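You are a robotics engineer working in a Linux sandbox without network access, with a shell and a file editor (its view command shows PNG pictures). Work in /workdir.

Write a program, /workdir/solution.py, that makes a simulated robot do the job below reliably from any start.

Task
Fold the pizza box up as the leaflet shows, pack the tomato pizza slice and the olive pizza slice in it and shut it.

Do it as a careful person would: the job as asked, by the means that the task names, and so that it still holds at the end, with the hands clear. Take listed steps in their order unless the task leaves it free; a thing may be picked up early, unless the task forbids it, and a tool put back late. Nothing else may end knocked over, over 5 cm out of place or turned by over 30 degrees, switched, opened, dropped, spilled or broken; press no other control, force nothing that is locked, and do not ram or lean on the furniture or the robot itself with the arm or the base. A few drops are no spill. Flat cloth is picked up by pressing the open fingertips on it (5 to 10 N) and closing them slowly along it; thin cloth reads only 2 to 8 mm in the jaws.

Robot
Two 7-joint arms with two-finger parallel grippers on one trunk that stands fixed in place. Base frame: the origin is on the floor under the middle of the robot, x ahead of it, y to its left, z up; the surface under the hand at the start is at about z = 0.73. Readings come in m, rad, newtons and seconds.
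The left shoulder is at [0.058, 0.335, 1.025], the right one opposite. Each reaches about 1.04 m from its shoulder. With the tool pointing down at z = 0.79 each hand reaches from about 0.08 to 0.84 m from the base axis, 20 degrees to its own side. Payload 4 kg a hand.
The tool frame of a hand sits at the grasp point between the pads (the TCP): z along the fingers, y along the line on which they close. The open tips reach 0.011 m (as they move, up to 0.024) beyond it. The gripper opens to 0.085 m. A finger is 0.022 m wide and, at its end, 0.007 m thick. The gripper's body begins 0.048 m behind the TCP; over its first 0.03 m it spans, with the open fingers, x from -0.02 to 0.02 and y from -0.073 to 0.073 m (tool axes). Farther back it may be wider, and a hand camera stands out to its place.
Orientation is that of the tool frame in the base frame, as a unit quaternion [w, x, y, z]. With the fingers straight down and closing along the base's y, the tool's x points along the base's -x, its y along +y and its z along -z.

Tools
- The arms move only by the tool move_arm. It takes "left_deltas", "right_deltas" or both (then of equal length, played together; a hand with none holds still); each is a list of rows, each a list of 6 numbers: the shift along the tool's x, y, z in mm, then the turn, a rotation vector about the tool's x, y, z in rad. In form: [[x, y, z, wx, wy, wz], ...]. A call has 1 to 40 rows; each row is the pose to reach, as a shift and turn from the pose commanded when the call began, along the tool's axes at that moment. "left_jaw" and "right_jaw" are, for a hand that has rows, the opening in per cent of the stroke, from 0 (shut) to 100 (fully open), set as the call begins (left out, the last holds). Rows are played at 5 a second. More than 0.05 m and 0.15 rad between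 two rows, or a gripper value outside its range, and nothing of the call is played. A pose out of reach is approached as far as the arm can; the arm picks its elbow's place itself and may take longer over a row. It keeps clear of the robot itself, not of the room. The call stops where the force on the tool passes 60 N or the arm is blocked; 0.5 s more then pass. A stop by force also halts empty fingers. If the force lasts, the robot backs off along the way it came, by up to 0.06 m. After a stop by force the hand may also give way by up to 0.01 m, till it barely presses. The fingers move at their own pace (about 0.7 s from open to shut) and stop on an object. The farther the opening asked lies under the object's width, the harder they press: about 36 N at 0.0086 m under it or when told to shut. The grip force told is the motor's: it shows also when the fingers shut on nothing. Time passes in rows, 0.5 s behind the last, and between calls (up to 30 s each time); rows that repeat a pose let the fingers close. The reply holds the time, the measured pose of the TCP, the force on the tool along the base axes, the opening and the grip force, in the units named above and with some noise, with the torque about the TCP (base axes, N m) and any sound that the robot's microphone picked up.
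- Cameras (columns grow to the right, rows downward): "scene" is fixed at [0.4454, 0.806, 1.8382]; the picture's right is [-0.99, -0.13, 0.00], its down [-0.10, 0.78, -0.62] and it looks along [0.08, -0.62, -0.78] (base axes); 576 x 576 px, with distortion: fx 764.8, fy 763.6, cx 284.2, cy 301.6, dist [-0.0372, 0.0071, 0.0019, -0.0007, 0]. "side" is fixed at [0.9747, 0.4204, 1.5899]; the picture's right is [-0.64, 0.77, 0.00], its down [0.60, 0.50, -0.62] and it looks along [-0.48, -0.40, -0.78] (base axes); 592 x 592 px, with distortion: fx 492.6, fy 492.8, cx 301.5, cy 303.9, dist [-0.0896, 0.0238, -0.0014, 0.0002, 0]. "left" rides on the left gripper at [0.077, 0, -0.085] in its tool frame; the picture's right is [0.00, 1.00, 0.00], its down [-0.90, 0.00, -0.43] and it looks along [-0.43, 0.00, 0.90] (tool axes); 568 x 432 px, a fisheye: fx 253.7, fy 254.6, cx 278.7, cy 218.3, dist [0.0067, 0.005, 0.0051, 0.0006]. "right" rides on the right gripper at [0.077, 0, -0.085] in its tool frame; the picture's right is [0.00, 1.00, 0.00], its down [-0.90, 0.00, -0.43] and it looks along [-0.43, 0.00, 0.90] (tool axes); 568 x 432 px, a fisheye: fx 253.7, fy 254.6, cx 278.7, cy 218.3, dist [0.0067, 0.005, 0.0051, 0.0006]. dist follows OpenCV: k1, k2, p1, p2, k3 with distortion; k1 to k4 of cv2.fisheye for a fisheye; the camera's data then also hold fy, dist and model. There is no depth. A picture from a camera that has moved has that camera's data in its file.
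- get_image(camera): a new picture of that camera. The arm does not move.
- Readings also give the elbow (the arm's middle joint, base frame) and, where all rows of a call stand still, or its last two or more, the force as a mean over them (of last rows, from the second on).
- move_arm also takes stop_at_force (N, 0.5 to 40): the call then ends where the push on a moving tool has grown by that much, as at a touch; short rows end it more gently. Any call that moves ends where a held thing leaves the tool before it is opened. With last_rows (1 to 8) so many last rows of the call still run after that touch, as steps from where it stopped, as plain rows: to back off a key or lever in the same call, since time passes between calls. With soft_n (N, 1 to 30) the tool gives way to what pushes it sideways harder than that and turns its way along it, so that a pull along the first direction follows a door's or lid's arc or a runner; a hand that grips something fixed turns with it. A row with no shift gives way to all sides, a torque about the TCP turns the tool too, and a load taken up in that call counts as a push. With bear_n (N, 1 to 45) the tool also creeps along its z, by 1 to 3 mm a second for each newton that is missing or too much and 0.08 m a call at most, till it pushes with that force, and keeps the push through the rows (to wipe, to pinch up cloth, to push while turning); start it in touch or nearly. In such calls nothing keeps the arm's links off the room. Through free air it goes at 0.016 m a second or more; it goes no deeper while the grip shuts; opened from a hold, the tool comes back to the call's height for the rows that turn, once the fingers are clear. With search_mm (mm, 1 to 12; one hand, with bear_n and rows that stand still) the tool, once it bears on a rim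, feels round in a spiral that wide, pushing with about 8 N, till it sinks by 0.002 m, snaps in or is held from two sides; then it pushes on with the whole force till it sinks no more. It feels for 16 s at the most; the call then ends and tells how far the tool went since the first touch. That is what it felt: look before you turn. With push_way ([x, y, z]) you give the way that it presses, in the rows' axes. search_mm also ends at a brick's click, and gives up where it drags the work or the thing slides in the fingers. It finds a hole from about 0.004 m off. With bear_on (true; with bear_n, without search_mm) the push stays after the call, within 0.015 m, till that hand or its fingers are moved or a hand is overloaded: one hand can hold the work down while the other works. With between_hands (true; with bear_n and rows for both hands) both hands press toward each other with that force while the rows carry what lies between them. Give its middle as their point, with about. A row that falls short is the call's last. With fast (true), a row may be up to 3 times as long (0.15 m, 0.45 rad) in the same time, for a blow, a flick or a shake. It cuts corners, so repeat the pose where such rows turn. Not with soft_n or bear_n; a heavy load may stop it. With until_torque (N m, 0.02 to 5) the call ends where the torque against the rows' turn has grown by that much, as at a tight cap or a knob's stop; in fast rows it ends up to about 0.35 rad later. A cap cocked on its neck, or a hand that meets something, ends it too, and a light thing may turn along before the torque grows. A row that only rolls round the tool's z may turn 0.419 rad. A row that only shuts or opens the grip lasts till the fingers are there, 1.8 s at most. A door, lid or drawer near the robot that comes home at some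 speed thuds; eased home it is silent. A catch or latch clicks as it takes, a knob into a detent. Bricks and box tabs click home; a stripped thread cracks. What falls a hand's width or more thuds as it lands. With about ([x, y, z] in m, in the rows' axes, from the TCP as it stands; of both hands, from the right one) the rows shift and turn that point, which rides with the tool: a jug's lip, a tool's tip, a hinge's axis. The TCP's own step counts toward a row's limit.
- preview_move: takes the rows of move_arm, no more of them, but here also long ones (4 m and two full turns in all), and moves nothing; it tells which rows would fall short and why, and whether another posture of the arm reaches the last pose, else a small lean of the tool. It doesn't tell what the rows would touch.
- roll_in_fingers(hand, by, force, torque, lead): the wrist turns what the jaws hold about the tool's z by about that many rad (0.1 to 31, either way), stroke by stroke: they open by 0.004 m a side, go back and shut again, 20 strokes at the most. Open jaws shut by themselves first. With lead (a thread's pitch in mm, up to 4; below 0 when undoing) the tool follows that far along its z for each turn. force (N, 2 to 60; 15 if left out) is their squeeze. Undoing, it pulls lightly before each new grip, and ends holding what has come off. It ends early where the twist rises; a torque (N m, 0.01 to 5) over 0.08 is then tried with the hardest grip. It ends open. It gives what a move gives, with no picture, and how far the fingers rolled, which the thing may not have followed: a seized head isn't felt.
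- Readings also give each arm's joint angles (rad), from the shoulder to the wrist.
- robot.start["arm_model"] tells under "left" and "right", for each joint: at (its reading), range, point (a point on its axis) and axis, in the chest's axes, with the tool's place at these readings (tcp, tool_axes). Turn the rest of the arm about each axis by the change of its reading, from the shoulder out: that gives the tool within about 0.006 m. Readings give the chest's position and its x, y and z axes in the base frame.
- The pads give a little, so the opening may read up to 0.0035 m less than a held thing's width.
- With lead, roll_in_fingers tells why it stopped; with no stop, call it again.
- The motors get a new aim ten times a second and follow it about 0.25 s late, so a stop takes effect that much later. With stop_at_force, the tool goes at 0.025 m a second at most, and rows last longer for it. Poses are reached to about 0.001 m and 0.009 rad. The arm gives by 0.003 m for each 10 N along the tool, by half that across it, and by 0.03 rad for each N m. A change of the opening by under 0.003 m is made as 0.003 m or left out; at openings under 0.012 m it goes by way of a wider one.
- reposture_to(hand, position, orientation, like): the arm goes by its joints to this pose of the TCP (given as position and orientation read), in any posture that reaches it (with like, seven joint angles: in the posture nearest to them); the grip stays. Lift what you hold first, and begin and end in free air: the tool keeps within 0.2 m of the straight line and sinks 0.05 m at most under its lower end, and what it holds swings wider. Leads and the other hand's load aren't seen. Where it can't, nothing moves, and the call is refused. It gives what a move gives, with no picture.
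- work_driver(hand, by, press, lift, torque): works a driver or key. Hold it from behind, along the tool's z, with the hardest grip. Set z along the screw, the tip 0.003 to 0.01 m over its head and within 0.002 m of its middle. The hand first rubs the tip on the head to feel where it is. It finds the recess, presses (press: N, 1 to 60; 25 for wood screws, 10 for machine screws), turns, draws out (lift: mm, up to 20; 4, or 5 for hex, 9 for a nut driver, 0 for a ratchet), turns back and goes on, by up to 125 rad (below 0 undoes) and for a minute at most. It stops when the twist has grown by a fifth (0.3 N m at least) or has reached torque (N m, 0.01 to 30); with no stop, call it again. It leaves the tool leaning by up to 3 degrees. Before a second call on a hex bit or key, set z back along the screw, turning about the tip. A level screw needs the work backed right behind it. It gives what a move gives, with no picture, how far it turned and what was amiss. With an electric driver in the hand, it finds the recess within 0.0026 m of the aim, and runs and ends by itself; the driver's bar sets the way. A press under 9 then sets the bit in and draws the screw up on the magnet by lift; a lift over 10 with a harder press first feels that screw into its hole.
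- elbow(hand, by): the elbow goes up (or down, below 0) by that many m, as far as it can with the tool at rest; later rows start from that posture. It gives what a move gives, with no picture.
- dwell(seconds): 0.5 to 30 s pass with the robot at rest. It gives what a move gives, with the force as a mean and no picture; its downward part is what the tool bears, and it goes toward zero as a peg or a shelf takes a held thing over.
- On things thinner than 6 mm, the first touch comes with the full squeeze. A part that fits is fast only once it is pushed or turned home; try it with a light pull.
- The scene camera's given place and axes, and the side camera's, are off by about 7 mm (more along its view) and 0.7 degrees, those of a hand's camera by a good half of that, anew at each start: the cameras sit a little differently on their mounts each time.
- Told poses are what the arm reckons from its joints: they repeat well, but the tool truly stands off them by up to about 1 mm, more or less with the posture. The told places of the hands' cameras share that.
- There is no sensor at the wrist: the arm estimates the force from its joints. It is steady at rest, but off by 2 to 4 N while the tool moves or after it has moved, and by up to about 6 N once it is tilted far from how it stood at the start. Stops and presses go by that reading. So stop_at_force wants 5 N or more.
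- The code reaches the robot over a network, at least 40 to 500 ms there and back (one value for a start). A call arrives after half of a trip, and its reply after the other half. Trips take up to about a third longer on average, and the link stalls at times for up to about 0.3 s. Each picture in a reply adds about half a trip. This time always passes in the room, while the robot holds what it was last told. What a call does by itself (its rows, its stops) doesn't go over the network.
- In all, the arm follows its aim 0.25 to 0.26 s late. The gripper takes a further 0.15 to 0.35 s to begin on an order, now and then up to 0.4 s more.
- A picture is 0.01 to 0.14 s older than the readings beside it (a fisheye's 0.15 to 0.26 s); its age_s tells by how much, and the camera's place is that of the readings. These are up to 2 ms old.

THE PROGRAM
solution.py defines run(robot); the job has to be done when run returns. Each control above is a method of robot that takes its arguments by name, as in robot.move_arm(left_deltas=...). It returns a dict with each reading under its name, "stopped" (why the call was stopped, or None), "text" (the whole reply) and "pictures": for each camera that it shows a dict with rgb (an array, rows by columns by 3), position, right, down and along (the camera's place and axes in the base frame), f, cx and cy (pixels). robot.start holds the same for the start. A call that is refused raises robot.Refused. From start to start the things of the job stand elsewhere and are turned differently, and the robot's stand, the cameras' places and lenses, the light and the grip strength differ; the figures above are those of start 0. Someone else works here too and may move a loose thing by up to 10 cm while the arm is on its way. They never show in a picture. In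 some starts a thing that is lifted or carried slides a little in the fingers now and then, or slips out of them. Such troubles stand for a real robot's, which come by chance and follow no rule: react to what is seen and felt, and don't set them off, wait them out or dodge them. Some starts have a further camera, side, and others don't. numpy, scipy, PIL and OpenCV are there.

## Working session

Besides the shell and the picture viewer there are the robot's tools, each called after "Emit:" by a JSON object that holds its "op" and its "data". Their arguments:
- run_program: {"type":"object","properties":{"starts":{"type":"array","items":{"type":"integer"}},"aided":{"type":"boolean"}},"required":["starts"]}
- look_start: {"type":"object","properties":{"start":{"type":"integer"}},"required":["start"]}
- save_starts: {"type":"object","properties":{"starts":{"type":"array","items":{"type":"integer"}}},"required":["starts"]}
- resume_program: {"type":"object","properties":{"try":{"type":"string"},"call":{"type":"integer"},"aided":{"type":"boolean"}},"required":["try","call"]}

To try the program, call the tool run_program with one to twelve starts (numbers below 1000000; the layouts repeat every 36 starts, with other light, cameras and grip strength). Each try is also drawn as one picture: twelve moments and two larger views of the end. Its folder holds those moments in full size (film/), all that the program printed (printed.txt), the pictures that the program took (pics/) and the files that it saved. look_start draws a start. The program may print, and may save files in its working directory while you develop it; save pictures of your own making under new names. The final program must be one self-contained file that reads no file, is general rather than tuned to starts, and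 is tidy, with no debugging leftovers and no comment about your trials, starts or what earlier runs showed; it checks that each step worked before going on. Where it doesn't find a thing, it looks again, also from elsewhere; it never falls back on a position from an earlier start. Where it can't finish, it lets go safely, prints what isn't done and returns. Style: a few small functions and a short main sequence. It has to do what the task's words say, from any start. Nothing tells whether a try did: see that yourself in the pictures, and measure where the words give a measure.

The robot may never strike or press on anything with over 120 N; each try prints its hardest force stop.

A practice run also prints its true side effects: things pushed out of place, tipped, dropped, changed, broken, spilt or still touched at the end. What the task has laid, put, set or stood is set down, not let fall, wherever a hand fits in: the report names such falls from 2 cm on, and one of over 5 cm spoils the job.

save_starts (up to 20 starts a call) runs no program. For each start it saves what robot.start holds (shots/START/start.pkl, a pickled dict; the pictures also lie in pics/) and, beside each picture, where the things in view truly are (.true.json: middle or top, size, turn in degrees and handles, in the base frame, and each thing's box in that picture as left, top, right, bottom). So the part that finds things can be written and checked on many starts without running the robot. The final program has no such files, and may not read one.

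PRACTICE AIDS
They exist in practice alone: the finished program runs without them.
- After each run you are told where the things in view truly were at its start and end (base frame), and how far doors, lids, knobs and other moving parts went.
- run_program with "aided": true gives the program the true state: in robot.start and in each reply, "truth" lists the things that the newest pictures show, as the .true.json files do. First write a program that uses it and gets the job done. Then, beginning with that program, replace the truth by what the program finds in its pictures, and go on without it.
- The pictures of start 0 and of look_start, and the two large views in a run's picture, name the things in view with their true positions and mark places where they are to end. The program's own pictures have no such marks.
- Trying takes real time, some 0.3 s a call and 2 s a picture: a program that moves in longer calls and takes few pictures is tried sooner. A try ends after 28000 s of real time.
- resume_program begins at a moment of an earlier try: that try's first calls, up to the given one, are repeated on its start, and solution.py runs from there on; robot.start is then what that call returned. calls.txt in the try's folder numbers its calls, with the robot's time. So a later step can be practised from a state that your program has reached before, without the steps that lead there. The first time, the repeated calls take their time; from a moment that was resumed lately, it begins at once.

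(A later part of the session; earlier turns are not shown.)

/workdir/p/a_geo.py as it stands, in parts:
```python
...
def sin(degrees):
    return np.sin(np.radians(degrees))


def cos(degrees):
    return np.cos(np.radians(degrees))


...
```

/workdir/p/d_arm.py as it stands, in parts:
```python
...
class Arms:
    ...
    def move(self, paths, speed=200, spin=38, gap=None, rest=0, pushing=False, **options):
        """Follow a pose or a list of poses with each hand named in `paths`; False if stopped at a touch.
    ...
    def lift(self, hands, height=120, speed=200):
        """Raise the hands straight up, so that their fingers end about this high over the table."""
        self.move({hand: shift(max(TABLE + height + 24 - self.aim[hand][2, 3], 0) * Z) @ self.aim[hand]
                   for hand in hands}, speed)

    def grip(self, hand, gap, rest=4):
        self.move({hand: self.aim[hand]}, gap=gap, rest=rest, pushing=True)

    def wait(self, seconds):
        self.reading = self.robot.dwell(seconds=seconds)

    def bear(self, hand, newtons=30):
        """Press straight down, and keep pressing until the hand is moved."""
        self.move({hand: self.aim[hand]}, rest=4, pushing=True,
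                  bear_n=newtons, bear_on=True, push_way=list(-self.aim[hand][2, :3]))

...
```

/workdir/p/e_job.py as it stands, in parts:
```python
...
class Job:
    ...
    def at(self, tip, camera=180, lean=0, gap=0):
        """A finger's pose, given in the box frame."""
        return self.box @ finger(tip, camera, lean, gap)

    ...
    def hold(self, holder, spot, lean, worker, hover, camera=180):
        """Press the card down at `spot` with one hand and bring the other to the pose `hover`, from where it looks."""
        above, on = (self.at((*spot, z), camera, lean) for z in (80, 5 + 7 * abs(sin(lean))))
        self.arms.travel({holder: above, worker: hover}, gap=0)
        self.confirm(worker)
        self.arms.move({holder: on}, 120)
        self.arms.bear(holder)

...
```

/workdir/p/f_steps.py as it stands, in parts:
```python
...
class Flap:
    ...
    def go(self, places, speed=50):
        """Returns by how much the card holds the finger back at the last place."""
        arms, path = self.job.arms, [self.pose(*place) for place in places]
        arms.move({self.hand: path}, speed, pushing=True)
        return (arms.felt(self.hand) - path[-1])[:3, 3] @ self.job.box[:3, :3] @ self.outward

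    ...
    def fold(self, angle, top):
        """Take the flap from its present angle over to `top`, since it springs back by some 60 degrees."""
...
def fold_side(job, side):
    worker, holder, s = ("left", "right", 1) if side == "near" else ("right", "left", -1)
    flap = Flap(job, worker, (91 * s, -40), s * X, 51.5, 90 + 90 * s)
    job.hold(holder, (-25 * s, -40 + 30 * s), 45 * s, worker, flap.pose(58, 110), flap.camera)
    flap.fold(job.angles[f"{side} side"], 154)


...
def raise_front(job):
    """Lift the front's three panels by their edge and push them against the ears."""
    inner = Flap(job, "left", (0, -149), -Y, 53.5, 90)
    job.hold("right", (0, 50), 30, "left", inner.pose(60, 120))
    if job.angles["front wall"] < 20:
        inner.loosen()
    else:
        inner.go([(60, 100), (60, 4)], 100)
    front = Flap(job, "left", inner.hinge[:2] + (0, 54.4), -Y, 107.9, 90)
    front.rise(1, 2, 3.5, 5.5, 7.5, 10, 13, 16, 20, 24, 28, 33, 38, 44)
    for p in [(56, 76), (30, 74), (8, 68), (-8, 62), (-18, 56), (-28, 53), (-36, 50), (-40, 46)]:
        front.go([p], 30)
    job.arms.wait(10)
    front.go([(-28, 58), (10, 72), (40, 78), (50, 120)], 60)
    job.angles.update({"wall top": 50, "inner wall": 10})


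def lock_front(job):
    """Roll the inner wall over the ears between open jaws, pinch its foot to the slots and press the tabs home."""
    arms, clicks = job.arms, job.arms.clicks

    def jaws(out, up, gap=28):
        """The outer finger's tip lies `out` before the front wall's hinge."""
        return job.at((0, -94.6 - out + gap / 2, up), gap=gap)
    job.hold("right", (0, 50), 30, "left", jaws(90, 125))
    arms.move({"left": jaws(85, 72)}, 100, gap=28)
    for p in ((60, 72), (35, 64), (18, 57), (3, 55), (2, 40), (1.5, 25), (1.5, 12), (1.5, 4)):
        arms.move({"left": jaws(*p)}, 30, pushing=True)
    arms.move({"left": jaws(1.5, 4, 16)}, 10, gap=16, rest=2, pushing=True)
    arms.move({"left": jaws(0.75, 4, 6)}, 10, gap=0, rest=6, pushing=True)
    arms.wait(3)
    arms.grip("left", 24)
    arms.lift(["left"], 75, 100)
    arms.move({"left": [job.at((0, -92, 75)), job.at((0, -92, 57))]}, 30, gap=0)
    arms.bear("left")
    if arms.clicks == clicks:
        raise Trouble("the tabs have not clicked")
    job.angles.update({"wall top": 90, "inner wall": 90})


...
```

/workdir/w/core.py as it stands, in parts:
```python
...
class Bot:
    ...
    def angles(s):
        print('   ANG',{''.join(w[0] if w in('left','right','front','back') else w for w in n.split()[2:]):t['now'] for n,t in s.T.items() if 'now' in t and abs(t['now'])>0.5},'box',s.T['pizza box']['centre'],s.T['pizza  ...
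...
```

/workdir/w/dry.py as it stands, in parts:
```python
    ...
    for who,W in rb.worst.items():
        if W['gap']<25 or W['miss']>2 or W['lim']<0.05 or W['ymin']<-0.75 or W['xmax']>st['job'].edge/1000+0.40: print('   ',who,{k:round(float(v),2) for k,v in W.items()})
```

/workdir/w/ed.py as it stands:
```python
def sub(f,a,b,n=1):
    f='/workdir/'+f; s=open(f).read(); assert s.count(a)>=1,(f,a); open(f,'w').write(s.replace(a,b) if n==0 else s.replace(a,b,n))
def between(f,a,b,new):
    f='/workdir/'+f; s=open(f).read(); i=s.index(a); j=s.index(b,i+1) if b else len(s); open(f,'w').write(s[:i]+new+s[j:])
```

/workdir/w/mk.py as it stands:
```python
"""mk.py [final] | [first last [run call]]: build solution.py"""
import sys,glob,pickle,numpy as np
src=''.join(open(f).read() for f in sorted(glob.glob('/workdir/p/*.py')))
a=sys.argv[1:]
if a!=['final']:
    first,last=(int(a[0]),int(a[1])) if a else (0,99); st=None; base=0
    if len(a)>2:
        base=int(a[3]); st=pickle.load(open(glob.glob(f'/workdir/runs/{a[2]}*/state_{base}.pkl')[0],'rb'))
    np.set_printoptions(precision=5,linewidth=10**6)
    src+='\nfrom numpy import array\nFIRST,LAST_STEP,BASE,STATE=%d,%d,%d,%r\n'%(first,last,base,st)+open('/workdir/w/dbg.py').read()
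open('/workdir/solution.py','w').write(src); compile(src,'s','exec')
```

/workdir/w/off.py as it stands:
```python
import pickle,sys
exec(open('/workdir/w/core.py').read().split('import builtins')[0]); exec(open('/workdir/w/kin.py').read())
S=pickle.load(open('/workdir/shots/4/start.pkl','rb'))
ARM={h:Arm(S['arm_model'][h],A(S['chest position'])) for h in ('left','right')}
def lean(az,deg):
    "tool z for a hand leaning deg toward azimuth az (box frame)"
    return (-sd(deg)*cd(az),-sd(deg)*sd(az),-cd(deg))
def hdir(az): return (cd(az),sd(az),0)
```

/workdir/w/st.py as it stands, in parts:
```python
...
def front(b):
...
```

```bash
cd /workdir; cat runs/046_start40/log.txt | cut -c1-180 | head -150
```

```text
#STEP the front wall call 108 t238
 109 t242 hold.travel l F[-2, -1, 1] w0/23.9 j7=0.8 r F[-1, -3, 0] w0/21.8 j7=0.7 nside=86 nbear=82 nfear=83 fside=84 fbear=83 ffear=88 box[355, -100, 731, 178, 0] tomato[317, 289,
 111 t244 raise_front.hold r F[-2, -1, 0] w0/21.0 j7=0.9  
 112 t246 hold.bear r F[-1, -5, 31] w0/21.5 j7=0.9  
 113 t248 seat.go l F[0, 1, 1] w0/23.8 j7=0.7  
 114 t250 seat.go l F[2, 17, 9] w0/19.6 j7=0.6  
 115 t252 rise.go l F[1, 16, 4] w0/20.4 j7=0.6 wtop=10 iwall=11 
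 116 t254 seat.go l F[0, 1, 0] w0/24.2 j7=0.7 wtop=0 iwall=0 
 117 t255 seat.go l F[1, 16, 8] w0/20.1 j7=0.6  
 118 t259 rise.go l F[0, 4, 1] w0/20.7 j7=0.6 fwall=24 wtop=17 iwall=32 
 119 t261 raise_front.go l F[1, 3, 1] w0/20.4 j7=0.6 fwall=28 iwall=39 
 120 t263 raise_front.go l F[0, 2, 1] w0/19.9 j7=0.6 iwall=66 
 121 t264 raise_front.go l F[1, 2, 1] w0/20.1 j7=0.5 fwall=38 iwall=84 
 122 t266 raise_front.go l F[0, 1, 1] w0/24.0 j7=0.5 fwall=15 wtop=5 iwall=42 
 123 t267 raise_front.go l F[-1, 1, 2] w0/24.0 j7=0.5  
 124 t268 raise_front.go l F[0, 1, 1] w0/23.4 j7=0.5  
 125 t270 raise_front.go l F[0, 1, 1] w0/23.5 j7=0.5  
 126 t271 raise_front.go l F[0, 1, 2] w0/23.4 j7=0.5  
 127 t282 raise_front.wait l F[0, 1, 2] w0/24.2 j7=0.5  
 128 t285 raise_front.go l F[0, 0, 1] w0/24.0 j7=0.6  
 129 t287 look.lift l F[-1, 0, 1] w0/24.3 j7=0.7 r F[-1, -1, 0] w0/21.3 j7=0.7  
 130 t291 look.travel l F[1, 0, 0] w0/23.9 j7=-0.9 r F[-1, 0, 0] w0/21.9 j7=-0.1  
-132 see lr [ 353.5 -100.7  178.1] err [-0.5 -0.9 -0. ] 325 fwall 0/15 wtop 50/5 iwall 10/42 
 133 t296 hold.travel l F[0, 1, 1] w0/24.1 j7=0.8 r F[-1, -2, 0] w0/22.0 j7=0.7  
 135 t299 raise_front.hold r F[-1, -2, 1] w0/22.2 j7=0.9  
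 136 t301 hold.bear r F[0, -5, 30] w0/21.2 j7=0.9  
 137 t303 seat.go l F[-1, 1, 1] w0/23.9 j7=0.7  
 138 t304 seat.go l F[-1, 4, 6] w0/23.8 j7=0.7  
 139 t306 seat.go l F[-1, 4, 6] w0/23.4 j7=0.7  
 140 t307 seat.go l F[-1, 5, 7] w0/23.5 j7=0.6  
 141 t310 rise.go l F[0, 2, 2] w0/23.2 j7=0.6 fwall=20 iwall=49 
 142 t312 seat.go l F[0, 1, 0] w0/24.0 j7=0.7 fwall=16 iwall=42 
 143 t313 seat.go l F[-1, 5, 7] w0/19.9 j7=0.6 fwall=12 wtop=8 iwall=55 
 144 t314 seat.go l F[1, 5, 6] w0/19.7 j7=0.6 iwall=66 
 145 t316 seat.go l F[0, 6, 7] w0/20.0 j7=0.6 wtop=12 iwall=73 
 146 t319 rise.go l F[0, 11, 6] w0/19.8 j7=0.6 fwall=31 iwall=54 
 147 t320 seat.go l F[0, 1, 2] w0/20.6 j7=0.6 fwall=16 iwall=58 
 148 t321 seat.go l F[0, 16, 10] w0/20.0 j7=0.6 fwall=10 iwall=73 
 149 t325 rise.go l F[-1, 2, 1] w0/19.9 j7=0.6 fwall=58 iwall=54 
 150 t327 raise_front.go l F[0, 3, 1] w0/19.9 j7=0.6 fwall=61 iwall=61 
 151 t329 raise_front.go l F[-1, 2, 1] w0/20.0 j7=0.6 fwall=72 iwall=70 nfear=87 
 152 t330 raise_front.go l F[-2, 2, 1] w0/21.0 j7=0.5 fwall=84 
 153 t332 raise_front.go l F[0, 1, 1] w0/19.8 j7=0.5 fwall=88 iwall=74 
 154 t333 raise_front.go l F[0, 2, 2] w0/19.9 j7=0.5 fwall=91 iwall=78 nfear=91 ffear=91 
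 155 t335 raise_front.go l F[-2, 1, 1] w0/23.6 j7=0.5 fwall=46 wtop=6 iwall=43 nfear=83 ffear=88 
 156 t336 raise_front.go l F[0, 0, 1] w0/24.0 j7=0.5  
 157 t337 raise_front.go l F[0, 0, 1] w0/23.7 j7=0.5  
 158 t348 raise_front.wait l F[0, 0, 1] w0/24.0 j7=0.5  
 159 t351 raise_front.go l F[-1, 0, 1] w0/23.9 j7=0.6  
 160 t353 look.lift l F[-1, 0, 2] w0/23.7 j7=0.6 r F[-1, -2, -1] w0/22.0 j7=0.6  
 161 t357 look.travel l F[0, 1, 1] w0/24.1 j7=-0.8 r F[-1, 1, 0] w0/21.0 j7=-0.1  
-163 see lr [ 352.9 -100.6  178.2] err [-0.9 -0.8  0.2] 398 fwall 37/46 wtop 50/6 iwall 10/43 
#STEP the inner wall call 163 t357
 164 t361 hold.travel l F[0, 0, 1] w0/23.7 j7=-0.6 r F[0, -1, 1] w0/22.4 j7=0.7  
 166 t363 lock_front.hold r F[0, -1, -1] w0/21.6 j7=0.9  
 167 t365 hold.bear r F[1, -2, 28] w0/21.6 j7=0.9  
 168 t367 lock_front l F[-1, 1, 1] w28/0.0 j7=-0.6  
 169 t369 lock_front l F[0, 2, 1] w28/0.0 j7=-0.6 fwall=56 iwall=49 
 170 t371 lock_front l F[-1, 2, 4] w28/0.1 j7=-0.7 fwall=70 wtop=12 iwall=70 nfear=86 
 171 t372 lock_front l F[0, 1, 4] w28/0.0 j7=-0.7 fwall=84 iwall=81 
 172 t374 lock_front l F[0, 1, 3] w28/0.1 j7=-0.7 fwall=91 wtop=15 nside=84 nfear=91 ffear=92 
 173 t375 lock_front l F[-1, 3, 10] w29/2.4 j7=-0.7 iwall=100 
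 174 t377 lock_front l F[-4, 7, 22] w32/10.5 j7=-0.7 wtop=23 iwall=111 
 175 t379 lock_front l F[-3, 7, 21] w32/13.9 j7=-0.7 wtop=45 iwall=117 nside=87 fside=87 
!176 t381 lock_front l F[2, 0, 0] w27/1.5 j7=-0.7 wtop=36 ['stopped in row 2 (left hand): the held thing left the tool; the commanded pose is now the measured one']
 177 t382 lock_front l F[-2, 3, 4] w27/2.2 j7=-0.7  
 178 t384 lock_front l F[-2, 2, 1] w16/2.7 j7=-0.7 wtop=40 iwall=126 
 179 t387 lock_front l F[-2, 3, 1] w6/20.9 j7=-0.7 wtop=54 
 180 t391 lock_front.wait l F[-1, 3, 1] w6/20.5 j7=-0.7  
 181 t393 lock_front.grip l F[0, 0, 1] w24/0.1 j7=-0.7 wtop=46 iwall=121 
 182 t395 lock_front.lift l F[0, 1, 0] w24/0.0 j7=-0.7 fwall=52 wtop=30 iwall=74 nfear=87 ffear=88 
 183 t397 lock_front l F[0, 0, 1] w0/21.5 j7=-0.7 iwall=83 
 184 t399 lock_front.bear l F[-5, 4, 31] w0/19.9 j7=-0.7 iwall=87 nside=90 nfear=92 fside=90 ffear=93 
the inner wall: the tabs have not clicked
 185 t401 look.lift l F[0, 1, 1] w0/21.9 j7=-0.7 r F[-2, 0, -1] w0/22.0 j7=0.6 iwall=74 nfear=87 ffear=88 
 186 t403 look.travel l F[-1, 1, 1] w0/21.9 j7=-0.8 r F[-2, 0, -1] w0/21.9 j7=-0.1  
-188 see lr [ 353.8 -101.   178. ] err [-0.2 -1.3 -0.1] 445 fwall 50/51 wtop 50/30 iwall 10/74 
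 189 t407 hold.travel l F[-2, 0, 1] w0/22.2 j7=-0.6 r F[-1, -1, 0] w0/21.8 j7=0.7  
 191 t410 lock_front.hold r F[0, -2, 0] w0/22.1 j7=0.9  
 192 t411 hold.bear r F[-1, -4, 29] w0/22.1 j7=0.9  
 193 t413 lock_front l F[0, 1, 2] w28/0.1 j7=-0.6  
 194 t415 lock_front l F[0, 1, 0] w28/0.2 j7=-0.6  
 195 t417 lock_front l F[-1, 0, 0] w28/0.1 j7=-0.7  
 196 t418 lock_front l F[0, 1, 1] w28/0.1 j7=-0.7 fwall=59 iwall=81 
 197 t420 lock_front l F[0, 2, 2] w28/0.1 j7=-0.7  
 198 t421 lock_front l F[-4, 5, 24] w29/3.1 j7=-0.7 wtop=33 iwall=84 
 199 t424 lock_front l F[1, 0, 8] w35/4.0 j7=-0.7 fwall=64 wtop=28 iwall=88 nfear=124 ffear=125 
!200 t426 lock_front l F[-1, 1, 3] w35/10.7 j7=-0.7 fwall=59 wtop=34 iwall=83 nfear=88 ffear=89 ['stopped in row 3 (left hand): the held thing left the tool; the commanded pose is 
 201 t428 lock_front l F[-3, 4, 22] w36/5.5 j7=-0.7 wtop=43 iwall=74 
 202 t429 lock_front l F[-4, 10, 33] w40/9.9 j7=-0.7 fwall=53 wtop=55 iwall=62 
 203 t431 lock_front l F[-2, 9, 16] w47/7.6 j7=-0.7 fwall=41 iwall=68 
 204 t434 lock_front l F[0, 9, 16] w42/7.2 j7=-0.7 wtop=52 iwall=71 
 205 t438 lock_front.wait l F[0, 9, 16] w42/7.5 j7=-0.7  
 206 t445 lock_front.grip l F[-1, 1, 2] w35/6.6 j7=-0.7 wtop=39 iwall=83 
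!207 t446 lock_front.lift l F[0, 2, 0] w35/5.5 j7=-0.7 fwall=47 wtop=30 iwall=74 ['stopped in row 3 (left hand): the held thing left the tool; the commanded pose is now the measure
 208 t448 lock_front.lift l F[0, 0, 0] w35/5.6 j7=-0.7  
 209 t454 lock_front l F[0, 1, 1] w35/5.8 j7=-0.7  
 210 t456 lock_front.bear l F[-1, 1, 2] w35/6.0 j7=-0.7 iwall=78 
the inner wall: the tabs have not clicked
 211 t458 look.lift l F[0, 0, 0] w35/6.1 j7=-0.7 r F[-1, 0, -2] w0/22.0 j7=0.6 iwall=74 
 212 t460 look.travel l F[0, 1, 0] w35/5.7 j7=-0.8 r F[0, 1, 0] w0/22.3 j7=-0.1  
-214 see lr [ 353.9 -101.   177.9] err [-0.1 -1.1 -0.2] 454 fwall 45/46 wtop 50/30 iwall 10/74 
 215 t464 hold.travel l F[-1, 0, 0] w35/6.0 j7=-0.6 r F[-2, 0, 0] w0/21.8 j7=0.7  
 217 t467 lock_front.hold r F[-1, -1, 1] w0/21.7 j7=0.9  
 218 t469 hold.bear r F[-2, -5, 30] w0/21.4 j7=0.9  
 219 t470 lock_front l F[0, 0, 1] w35/6.0 j7=-0.6  
 220 t472 lock_front l F[0, 1, 0] w35/6.2 j7=-0.6  
 221 t474 lock_front l F[0, 2, 1] w35/5.8 j7=-0.7  
 222 t476 lock_front l F[1, 1, 2] w35/5.4 j7=-0.7 fwall=54 iwall=80 
 223 t477 lock_front l F[0, 0, 2] w35/5.0 j7=-0.7 fwall=60 
 224 t479 lock_front l F[-2, -3, 13] w41/5.5 j7=-0.7 iwall=88 
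 225 t481 lock_front l F[0, -2, 10] w62/2.0 j7=-0.7  
 226 t482 lock_front l F[0, 0, 7] w84/0.1 j7=-0.7  
 227 t483 lock_front l F[-3, 3, 17] w87/0.1 j7=-0.7  
 228 t486 lock_front l F[-2, -6, 14] w87/0.0 j7=-0.7  
 229 t488 lock_front l F[-1, -1, 11] w88/0.0 j7=-0.7 fwall=51 
 230 t492 lock_front.wait l F[-1, 0, 11] w88/0.2 j7=-0.7  
 231 t500 lock_front.grip l F[-2, 2, 7] w42/7.9 j7=-0.7 fwall=56 wtop=35 iwall=82 nfear=99 ffear=99 
!232 t501 lock_front.lift l F[-1, 1, 1] w35/6.3 j7=-0.7 fwall=50 wtop=30 iwall=73 nfear=87 ffear=88 ['stopped in row 3 (left hand): the held thing left the tool; the commanded pose
 233 t503 lock_front.lift l F[0, 1, 0] w35/5.7 j7=-0.7  
 234 t509 lock_front l F[-1, 1, 1] w35/5.6 j7=-0.7  
 235 t511 lock_front.bear l F[0, 0, 1] w35/5.9 j7=-0.7 iwall=78 
the inner wall: the tabs have not clicked
 236 t512 look.lift l F[0, 0, 0] w35/6.2 j7=-0.7 r F[-1, 0, -1] w0/21.2 j7=0.6 iwall=72 
 237 t515 look.travel l F[0, 1, 2] w35/6.4 j7=-0.8 r F[-1, 1, 0] w0/21.7 j7=-0.1  
-239 see lr [ 354.4 -100.9  177.9] err [ 0.2 -1.3  0. ] 457 fwall 46/47 wtop 50/29 iwall 10/72 
Not done: the inner wall did not work
#END call 239 t515 {'fwall': 47, 'wtop': 29, 'iwall': 72, 'bwall': 0, 'lid': 0, 'nside': 89, 'nwing': 0, 'nbear': 81, 'nfear': 87, 'fside': 90, 'fwing': 0, 'fbear': 83, 'ffear': 88
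```

```bash
cd /workdir; python3 - <<'E'
import sys; sys.path.insert(0,'w')
from ed import *
between('p/f_steps.py','    for p in [(56, 76)','    if arms.clicks == clicks','''    arc = [(r * cos(a), r * sin(a)) for r, a in ((98, 54), (97, 72), (96, 84), (95, 96), (94, 108), (92, 118))]
    front.go(arc)
    job.arms.wait(8)
    front.go([*arc[-2::-1], (65, 65), (90, 70), (95, 120)], 70)
    job.angles.update({"wall top": 15, "inner wall": 15})


def lock_front(job):
    """Roll the inner wall over the ears between open jaws, hold its foot at the slots and press the tabs home."""
    arms, clicks = job.arms, job.arms.clicks

    def jaws(out, up, lean=0, gap=32):
        """The outer finger's tip lies `out` before the front wall's hinge."""
        return job.at((-55, -94.6 - out + gap / 2 * cos(lean), up + gap / 2 * sin(lean)), lean=-lean, gap=gap)
    job.hold("right", (0, 50), 30, "left", jaws(110, 110, 50), camera=0)
    arc = [jaws(80 * cos(a) + 28, 80 * sin(a) - 33, 50) for a in (45, 55, 65, 75, 85, 97, 107)]
    arms.move({"left": [jaws(105, 26, 50), arc[0]]}, 100, gap=32)
    arms.move({"left": arc}, 40, pushing=True)
    for p in ((3, 43, 35), (3, 43, 20), (2.5, 42, 0), (2.5, 30), (2, 18), (2, 6)):
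        arms.move({"left": jaws(*p)}, 30, 15, pushing=True)
    arms.move({"left": jaws(2, 6, 0, 18)}, 10, gap=18, rest=2, pushing=True)
    arms.move({"left": jaws(0.75, 8, 0, 6)}, 10, gap=0, rest=6, pushing=True)
    arms.lift(["right"], 85)
    arms.move({"right": [job.at((60, -92, z), 0, 18) for z in (85, 58)]}, 100)
    arms.bear("right", 35)
    arms.grip("left", 8, 8)
    arms.wait(2)
    arms.grip("left", 24)
''')
sub('p/f_steps.py','''flap.fold(job.angles[f"{side} side"], 154)''','''flap.fold(job.angles[f"{side} side"], 160)''')
E
sed -i "s/W\['gap'\]<25/W['gap']<20/" w/dry.py; python3 w/dry.py 4; python3 w/mk.py 7 99 044_start40 108
```

```text
layout 4 calls 229 t 542 edge 176 board 161 [310 -10 180]
    look.lift {'gap': 3.0, 'miss': 0.01, 'lim': 0.12, 'ymin': -0.47, 'xmax': 0.54}
    look.travel {'gap': 6.23, 'miss': 0.06, 'lim': 0.03, 'ymin': -0.38, 'xmax': 0.52}
    fold_ear.hold {'gap': 48.79, 'miss': 0.0, 'lim': 0.17, 'ymin': -0.49, 'xmax': 0.58}
    fold_ear.sweep {'gap': 29.32, 'miss': 0.0, 'lim': 0.35, 'ymin': -0.3, 'xmax': 0.58}
    lock_front {'gap': 10.88, 'miss': 0.0, 'lim': 0.2, 'ymin': -0.2, 'xmax': 0.51}
    lock_front.bear {'gap': 10.88, 'miss': 0.0, 'lim': 0.3, 'ymin': -0.12, 'xmax': 0.35}
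    lock_front.grip {'gap': 10.88, 'miss': 0.0, 'lim': 0.82, 'ymin': -0.07, 'xmax': 0.51}
    fold_flap.fold {'gap': 8.55, 'miss': 0.0, 'lim': 0.06, 'ymin': -0.46, 'xmax': 0.37}
```

Emit:
{"op": "resume_program", "data": {"try": "044_start40", "call": 108, "aided": true}}

```text
start 40: the program ran to its end; ended at 825 s after 240 calls; force stops 0; side effects: none; picture: runs/047_start40/film.png
truly, at the start (base frame, m): pizza box middle [0.367, -0.083, 0.731], turned 180.0 degrees; tomato pizza slice middle [0.317, 0.289, 0.75], turned 62.0 degrees; pizza box inside top [0.367, -0.084, 0.732], turned 180.0 degrees; olive pizza slice middle [0.394, 0.251, 0.75], turned 67.0 degrees; bottle pump middle [0.501, 0.57, 0.796], turned 0.0 degrees; pizza box front wall middle [0.368, 0.038, 0.731], turned to -0.0 degrees (shut 90.0, open 0.0); palm brush middle [0.58, 0.575, 0.774], turned 90.0 degrees; pizza box wall top middle [0.368, 0.066, 0.731], turned to -0.0 degrees (shut 90.0, open 0.0); pizza box left side middle [0.484, -0.084, 0.731], turned to 0.0 degrees (shut 90.0, open 0.0); pizza box right side middle [0.25, -0.082, 0.731], turned to 0.0 degrees (shut 90.0, open 0.0); serving board middle [0.355, 0.27, 0.736], turned -26.0 degrees; pizza box left front ear middle [0.485, 0.038, 0.731], turned to -0.0 degrees (shut 90.0, open 0.0); pizza box inner wall middle [0.369, 0.094, 0.731], turned to -0.0 degrees (shut 90.0, open 0.0); pizza box right front ear middle [0.252, 0.039, 0.731], turned to -0.0 degrees (shut 90.0, open 0.0); pizza box back wall middle [0.366, -0.204, 0.731], turned to -0.0 degrees (shut 90.0, open 0.0); pizza box left back ear middle [0.483, -0.204, 0.731], turned to 0.0 degrees (shut 90.0, open 0.0)
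truly, at the end (base frame, m): pizza box middle [0.31, -0.015, 0.731], turned 180.0 degrees; tomato pizza slice middle [0.311, 0.005, 0.74], turned 180.0 degrees; pizza box inside top [0.31, -0.016, 0.732], turned 180.0 degrees; olive pizza slice middle [0.311, -0.069, 0.74], turned 180.0 degrees; pizza box wall top middle [0.311, 0.078, 0.783], turned to 90.3 degrees (shut 90.0, open 0.0); pizza box lid flap middle [0.311, 0.071, 0.768], turned to 89.2 degrees (shut 90.0, open 0.0); pizza box inner wall middle [0.311, 0.075, 0.757], turned to 88.9 degrees (shut 90.0, open 0.0); pizza box front wall middle [0.311, 0.08, 0.757], turned to 89.5 degrees (shut 90.0, open 0.0); pizza box lid middle [0.31, -0.021, 0.786], turned to 90.2 degrees (shut 90.0, open 0.0); pizza box right front ear middle [0.249, 0.078, 0.757], turned to 89.6 degrees (shut 90.0, open 0.0); pizza box left front ear middle [0.373, 0.077, 0.757], turned to 89.6 degrees (shut 90.0, open 0.0); pizza box right lid wing middle [0.224, -0.015, 0.766], turned to 92.9 degrees (shut 90.0, open 0.0); pizza box back wall middle [0.31, -0.11, 0.757], turned to 87.6 degrees (shut 90.0, open 0.0); pizza box right side middle [0.219, -0.014, 0.757], turned to 89.3 degrees (shut 90.0, open 0.0); pizza box right back ear middle [0.246, -0.107, 0.757], turned to 89.5 degrees (shut 90.0, open 0.0); pizza box left lid wing middle [0.396, -0.016, 0.766], turned to 94.3 degrees (shut 90.0, open 0.0)
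truly, parts that move: pizza box front wall turns from 90 (shut) to 0 (open) degrees: -0 at the start, -0.1 to 98.2 on the way, 89.5 at the end; pizza box wall top turns from 90 (shut) to 0 (open) degrees: -0 at the start, -0 to 97.2 on the way, 90.3 at the end; pizza box left side turns from 90 (shut) to 0 (open) degrees: 0 at the start, 0 to 89.9 on the way, 89.3 at the end; pizza box right side turns from 90 (shut) to 0 (open) degrees: 0 at the start, 0 to 89.9 on the way, 89.3 at the end; pizza box left front ear turns from 90 (shut) to 0 (open) degrees: -0 at the start, -0 to 135.2 on the way, 89.6 at the end; pizza box inner wall turns from 90 (shut) to 0 (open) degrees: -0 at the start, -0 to 106.3 on the way, 88.9 at the end; pizza box right front ear turns from 90 (shut) to 0 (open) degrees: -0 at the start, -0 to 135.2 on the way, 89.6 at the end; pizza box back wall turns from 90 (shut) to 0 (open) degrees: -0 at the start, -2.1 to 90.5 on the way, 87.6 at the end
```

```bash
cd /workdir; cat runs/047_start40/log.txt | cut -c1-150 | head -42; echo ...; tail -n +43 runs/047_start40/log.txt | grep -v '^ ' | cut -c1-200 | head -50
```

```text
#STEP the front wall call 108 t238
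 109 t242 hold.travel l F[-2, -1, 2] w0/23.8 j7=0.8 r F[-1, -3, 0] w0/21.8 j7=0.7 nside=86 nbear=82 nfear=83 fside=84 fbear=83 ffear=88 box[355, -100,
 111 t244 raise_front.hold r F[-2, -1, 1] w0/21.2 j7=0.9  
 112 t246 hold.bear r F[-2, -4, 31] w0/21.7 j7=0.9  
 113 t248 seat.go l F[0, 1, 1] w0/23.5 j7=0.7  
 114 t250 seat.go l F[2, 17, 10] w0/20.2 j7=0.6  
 115 t252 rise.go l F[1, 15, 3] w0/20.1 j7=0.6 wtop=10 iwall=11 
 116 t254 seat.go l F[0, 1, 0] w0/24.2 j7=0.7 wtop=0 iwall=0 
 117 t255 seat.go l F[2, 16, 6] w0/20.5 j7=0.6  
 118 t259 rise.go l F[0, 4, 1] w0/20.7 j7=0.6 fwall=24 wtop=22 iwall=26 
 119 t263 raise_front.go l F[-1, 2, 2] w0/21.0 j7=0.5 fwall=91 wtop=30 nfear=102 ffear=100 
 120 t272 raise_front.wait l F[0, 2, 2] w0/19.9 j7=0.5  
 121 t277 raise_front.go l F[0, 1, 1] w0/23.9 j7=0.8 fwall=51 wtop=15 iwall=13 nfear=83 ffear=88 
 122 t278 look.lift l F[0, 1, 0] w0/23.5 j7=0.8 r F[0, 0, -1] w0/21.6 j7=0.6  
 123 t282 look.travel l F[0, 1, 0] w0/24.2 j7=-0.9 r F[0, 1, 0] w0/21.5 j7=-0.1  
-125 see lr [ 353.7 -101.1  178. ] err [-0.3 -0.9 -0.1] 357 fwall 50/51 
#STEP the inner wall call 125 t282
 126 t290 hold.travel l F[-1, 0, 0] w0/24.3 j7=1.0 r F[-2, -1, 1] w0/22.1 j7=2.8  
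 128 t292 lock_front.hold r F[-2, 0, 0] w0/22.0 j7=2.8  
 129 t294 hold.bear r F[-4, -3, 29] w0/21.9 j7=2.8  
 130 t297 lock_front l F[0, 1, -1] w32/0.2 j7=1.3  
 131 t300 lock_front l F[2, 4, 0] w32/0.0 j7=1.3 fwall=92 wtop=26 iwall=19 nfear=108 ffear=107 
 132 t302 lock_front l F[1, 1, 3] w32/0.3 j7=0.7 fwall=96 wtop=34 iwall=24 nside=79 nfear=122 fside=79 ffear=123 
 133 t305 lock_front l F[-3, 4, 7] w32/0.7 j7=0.1 wtop=47 nfear=128 ffear=128 
 134 t308 lock_front l F[0, -1, 14] w35/5.4 j7=-0.4 wtop=51 iwall=28 
 135 t309 lock_front l F[0, 2, 12] w37/5.8 j7=-0.4 wtop=54 iwall=24 
 136 t311 lock_front l F[-3, 7, 26] w38/13.2 j7=-0.4 wtop=46 iwall=32 
 137 t312 lock_front l F[-7, 14, 43] w40/12.2 j7=-0.4 wtop=40 iwall=40 
 138 t314 lock_front l F[-4, 2, 36] w41/11.9 j7=-0.3 wtop=38 iwall=44 nfear=131 ffear=131 
 139 t317 lock_front l F[-2, -6, 29] w41/11.8 j7=-0.3 nside=82 fside=82 
 140 t318 lock_front.lift r F[0, -2, 0] w0/22.1 j7=2.6 iwall=47 
 141 t321 lock_front r F[0, -1, 1] w0/21.6 j7=2.0  
 142 t323 lock_front.bear r F[-4, 1, 35] w0/22.0 j7=2.0 wtop=48 iwall=39 
!143 t325 lock_front.grip l F[0, 2, 1] w34/10.9 j7=-0.3 wtop=58 iwall=27 nfear=134 ffear=134 leaflet[732, -117, 863, 288, 0] ['stopped in row 1 (left 
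 144 t328 lock_front.grip l F[-6, 1, 32] w34/11.4 j7=-0.3  
 145 t331 lock_front.wait l F[-6, 1, 32] w34/12.2 j7=-0.3 nside=85 fside=85 
 146 t338 lock_front.grip l F[1, 1, 3] w34/11.5 j7=-0.3  
the inner wall: the tabs have not clicked
!147 t340 look.lift l F[0, 1, 1] w34/11.0 j7=-0.4 r F[-1, -2, 0] w0/22.1 j7=2.0 fwall=66 wtop=35 nside=80 nfear=84 fside=80 ffear=88 box[351, -124, 73
 148 t341 look.lift l F[0, 1, 1] w34/10.9 j7=-0.4 r F[-3, -1, -1] w0/21.6 j7=2.1 fwall=56 
 149 t346 look.travel l F[0, 1, 2] w34/11.3 j7=-0.7 r F[-1, 0, -1] w0/22.3 j7=-0.1  
-151 see lr [ 351.2 -125.4  177.1] err [ 0.2 -1.1  0.1] 416 fwall 57/56 wtop 15/34 
...
!164 t378 lock_front l F[0, 2, 2] w19/1.0 j7=-0.2 wtop=80 iwall=85 nfear=90 ffear=90 ['stopped in row 6 (left hand): the held thing left the tool; the commanded pose is now the measured one']
!170 t391 lock_front.grip l F[-1, 1, 1] w9/0.0 j7=-0.2 wtop=97 iwall=83 box[352, -125, 734, 177, 2] ['heard: click, click']
-176 see lr [ 352.  -127.7  177. ] err [ 1.  -1.4 -0.1] 501 fwall 90/90 
#STEP the back wall call 176 t403
-185 see lr [358.  -11.8 179.6] err [ 0.8 -1.2 -0.1] 478 
-202 see lr [358.3 -12.4 179.6] err [ 0.3 -0.7  0.1] 534 flap 83/83 
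*215 see lr [357.2 -15.2 179.7] err [-0.6 -3.9 -0. ] 373 flap 36/39 
#STEP the near wing call 215 t502
*217 confirm [-0.3 -3.5 -0.1] 16
-232 see lr [360.4 -12.9 179.3] err [ 0.4 -1.7 -0. ] 482 nwing 91/93 
#STEP the far wing call 232 t546
-241 see lr [310.  -12.7 179.7] err [ 1.  -2.3 -0.2] 425 
*258 see lr [311.2 -14.1 179.6] err [ 1.5 -2.5 -0. ] 550 fwing 98/94 
#STEP the flap call 258 t608
-271 see lr [312.1 -15.3 179.7] err [ 1.4 -2.  -0.1] 526 flap 94/98 
#STEP packing the slices call 271 t646
-  slices [([345.0, 247.0, -1.0], 1.42)]
-  slices [([317.0, 288.0, 63.0], 1.39), ([394.0, 250.0, 66.0], 1.23)]
-  slices [([316.0, 289.0, 62.0], 1.54), ([393.0, 250.0, 67.0], 1.33)]
-  slices [([316.0, 289.0, 62.0], 1.43), ([393.0, 251.0, 67.0], 1.3)]
!284 t671 pack.pick l F[0, 1, 2] w70/1.0 j7=2.3  ["stopped in row 9 (left hand): the force on the tool changed by as much as was asked; the commanded pose now lies on the row's line, as far along as t
-  slices [([310.0, -67.0, -1.0], 1.31)]
-  slices [([317.0, 288.0, 63.0], 1.38)]
-  slices [([316.0, 289.0, 62.0], 1.54)]
!302 t706 pack.pick l F[-2, 1, 7] w67/3.2 j7=2.6  ["stopped in row 9 (left hand): the force on the tool changed by as much as was asked; the commanded pose now lies on the row's line, as far along as 
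!303 t707 pack.pick l F[0, 1, 0] w66/0.0 j7=2.6  ['stopped in row 1 (left hand): the held thing left the tool; the commanded pose is now the measured one']
!305 t711 pick.grip l F[0, 0, 1] w50/2.1 j7=2.6  ['stopped in row 4 (left hand): the held thing left the tool; the commanded pose is now the measured one']
-  slices [([312.0, 5.0, -1.0], 1.46), ([309.0, -68.0, 0.0], 1.3)]
#STEP shutting the lid call 314 t728
-334 see lr [310.7 -16.5 179.6] err [ 0.4 -1.9 -0. ] 320 bwall 0/88 lid 0/90 
shutting the lid: the flap is not in the jaws
-341 see lr [310.5 -16.4 179.7] err [ 0.3 -1.8  0. ] 324 bwall 0/88 lid 0/90 
shutting the lid: the flap is not in the jaws
-348 see lr [308.9 -16.4 179.7] err [-1.4 -1.8  0.1] 318 bwall 0/88 lid 0/90 
Not done: shutting the lid did not work
#END call 348 t824 {'fwall': 90, 'wtop': 90, 'iwall': 89, 'bwall': 88, 'lid': 90, 'flap': 89, 'nside': 89, 'nwing': 93, 'nbear': 90, 'nfear': 90, 'fside': 89, 'fwing': 94, 'fbear': 90, 'ffear': 90}
```

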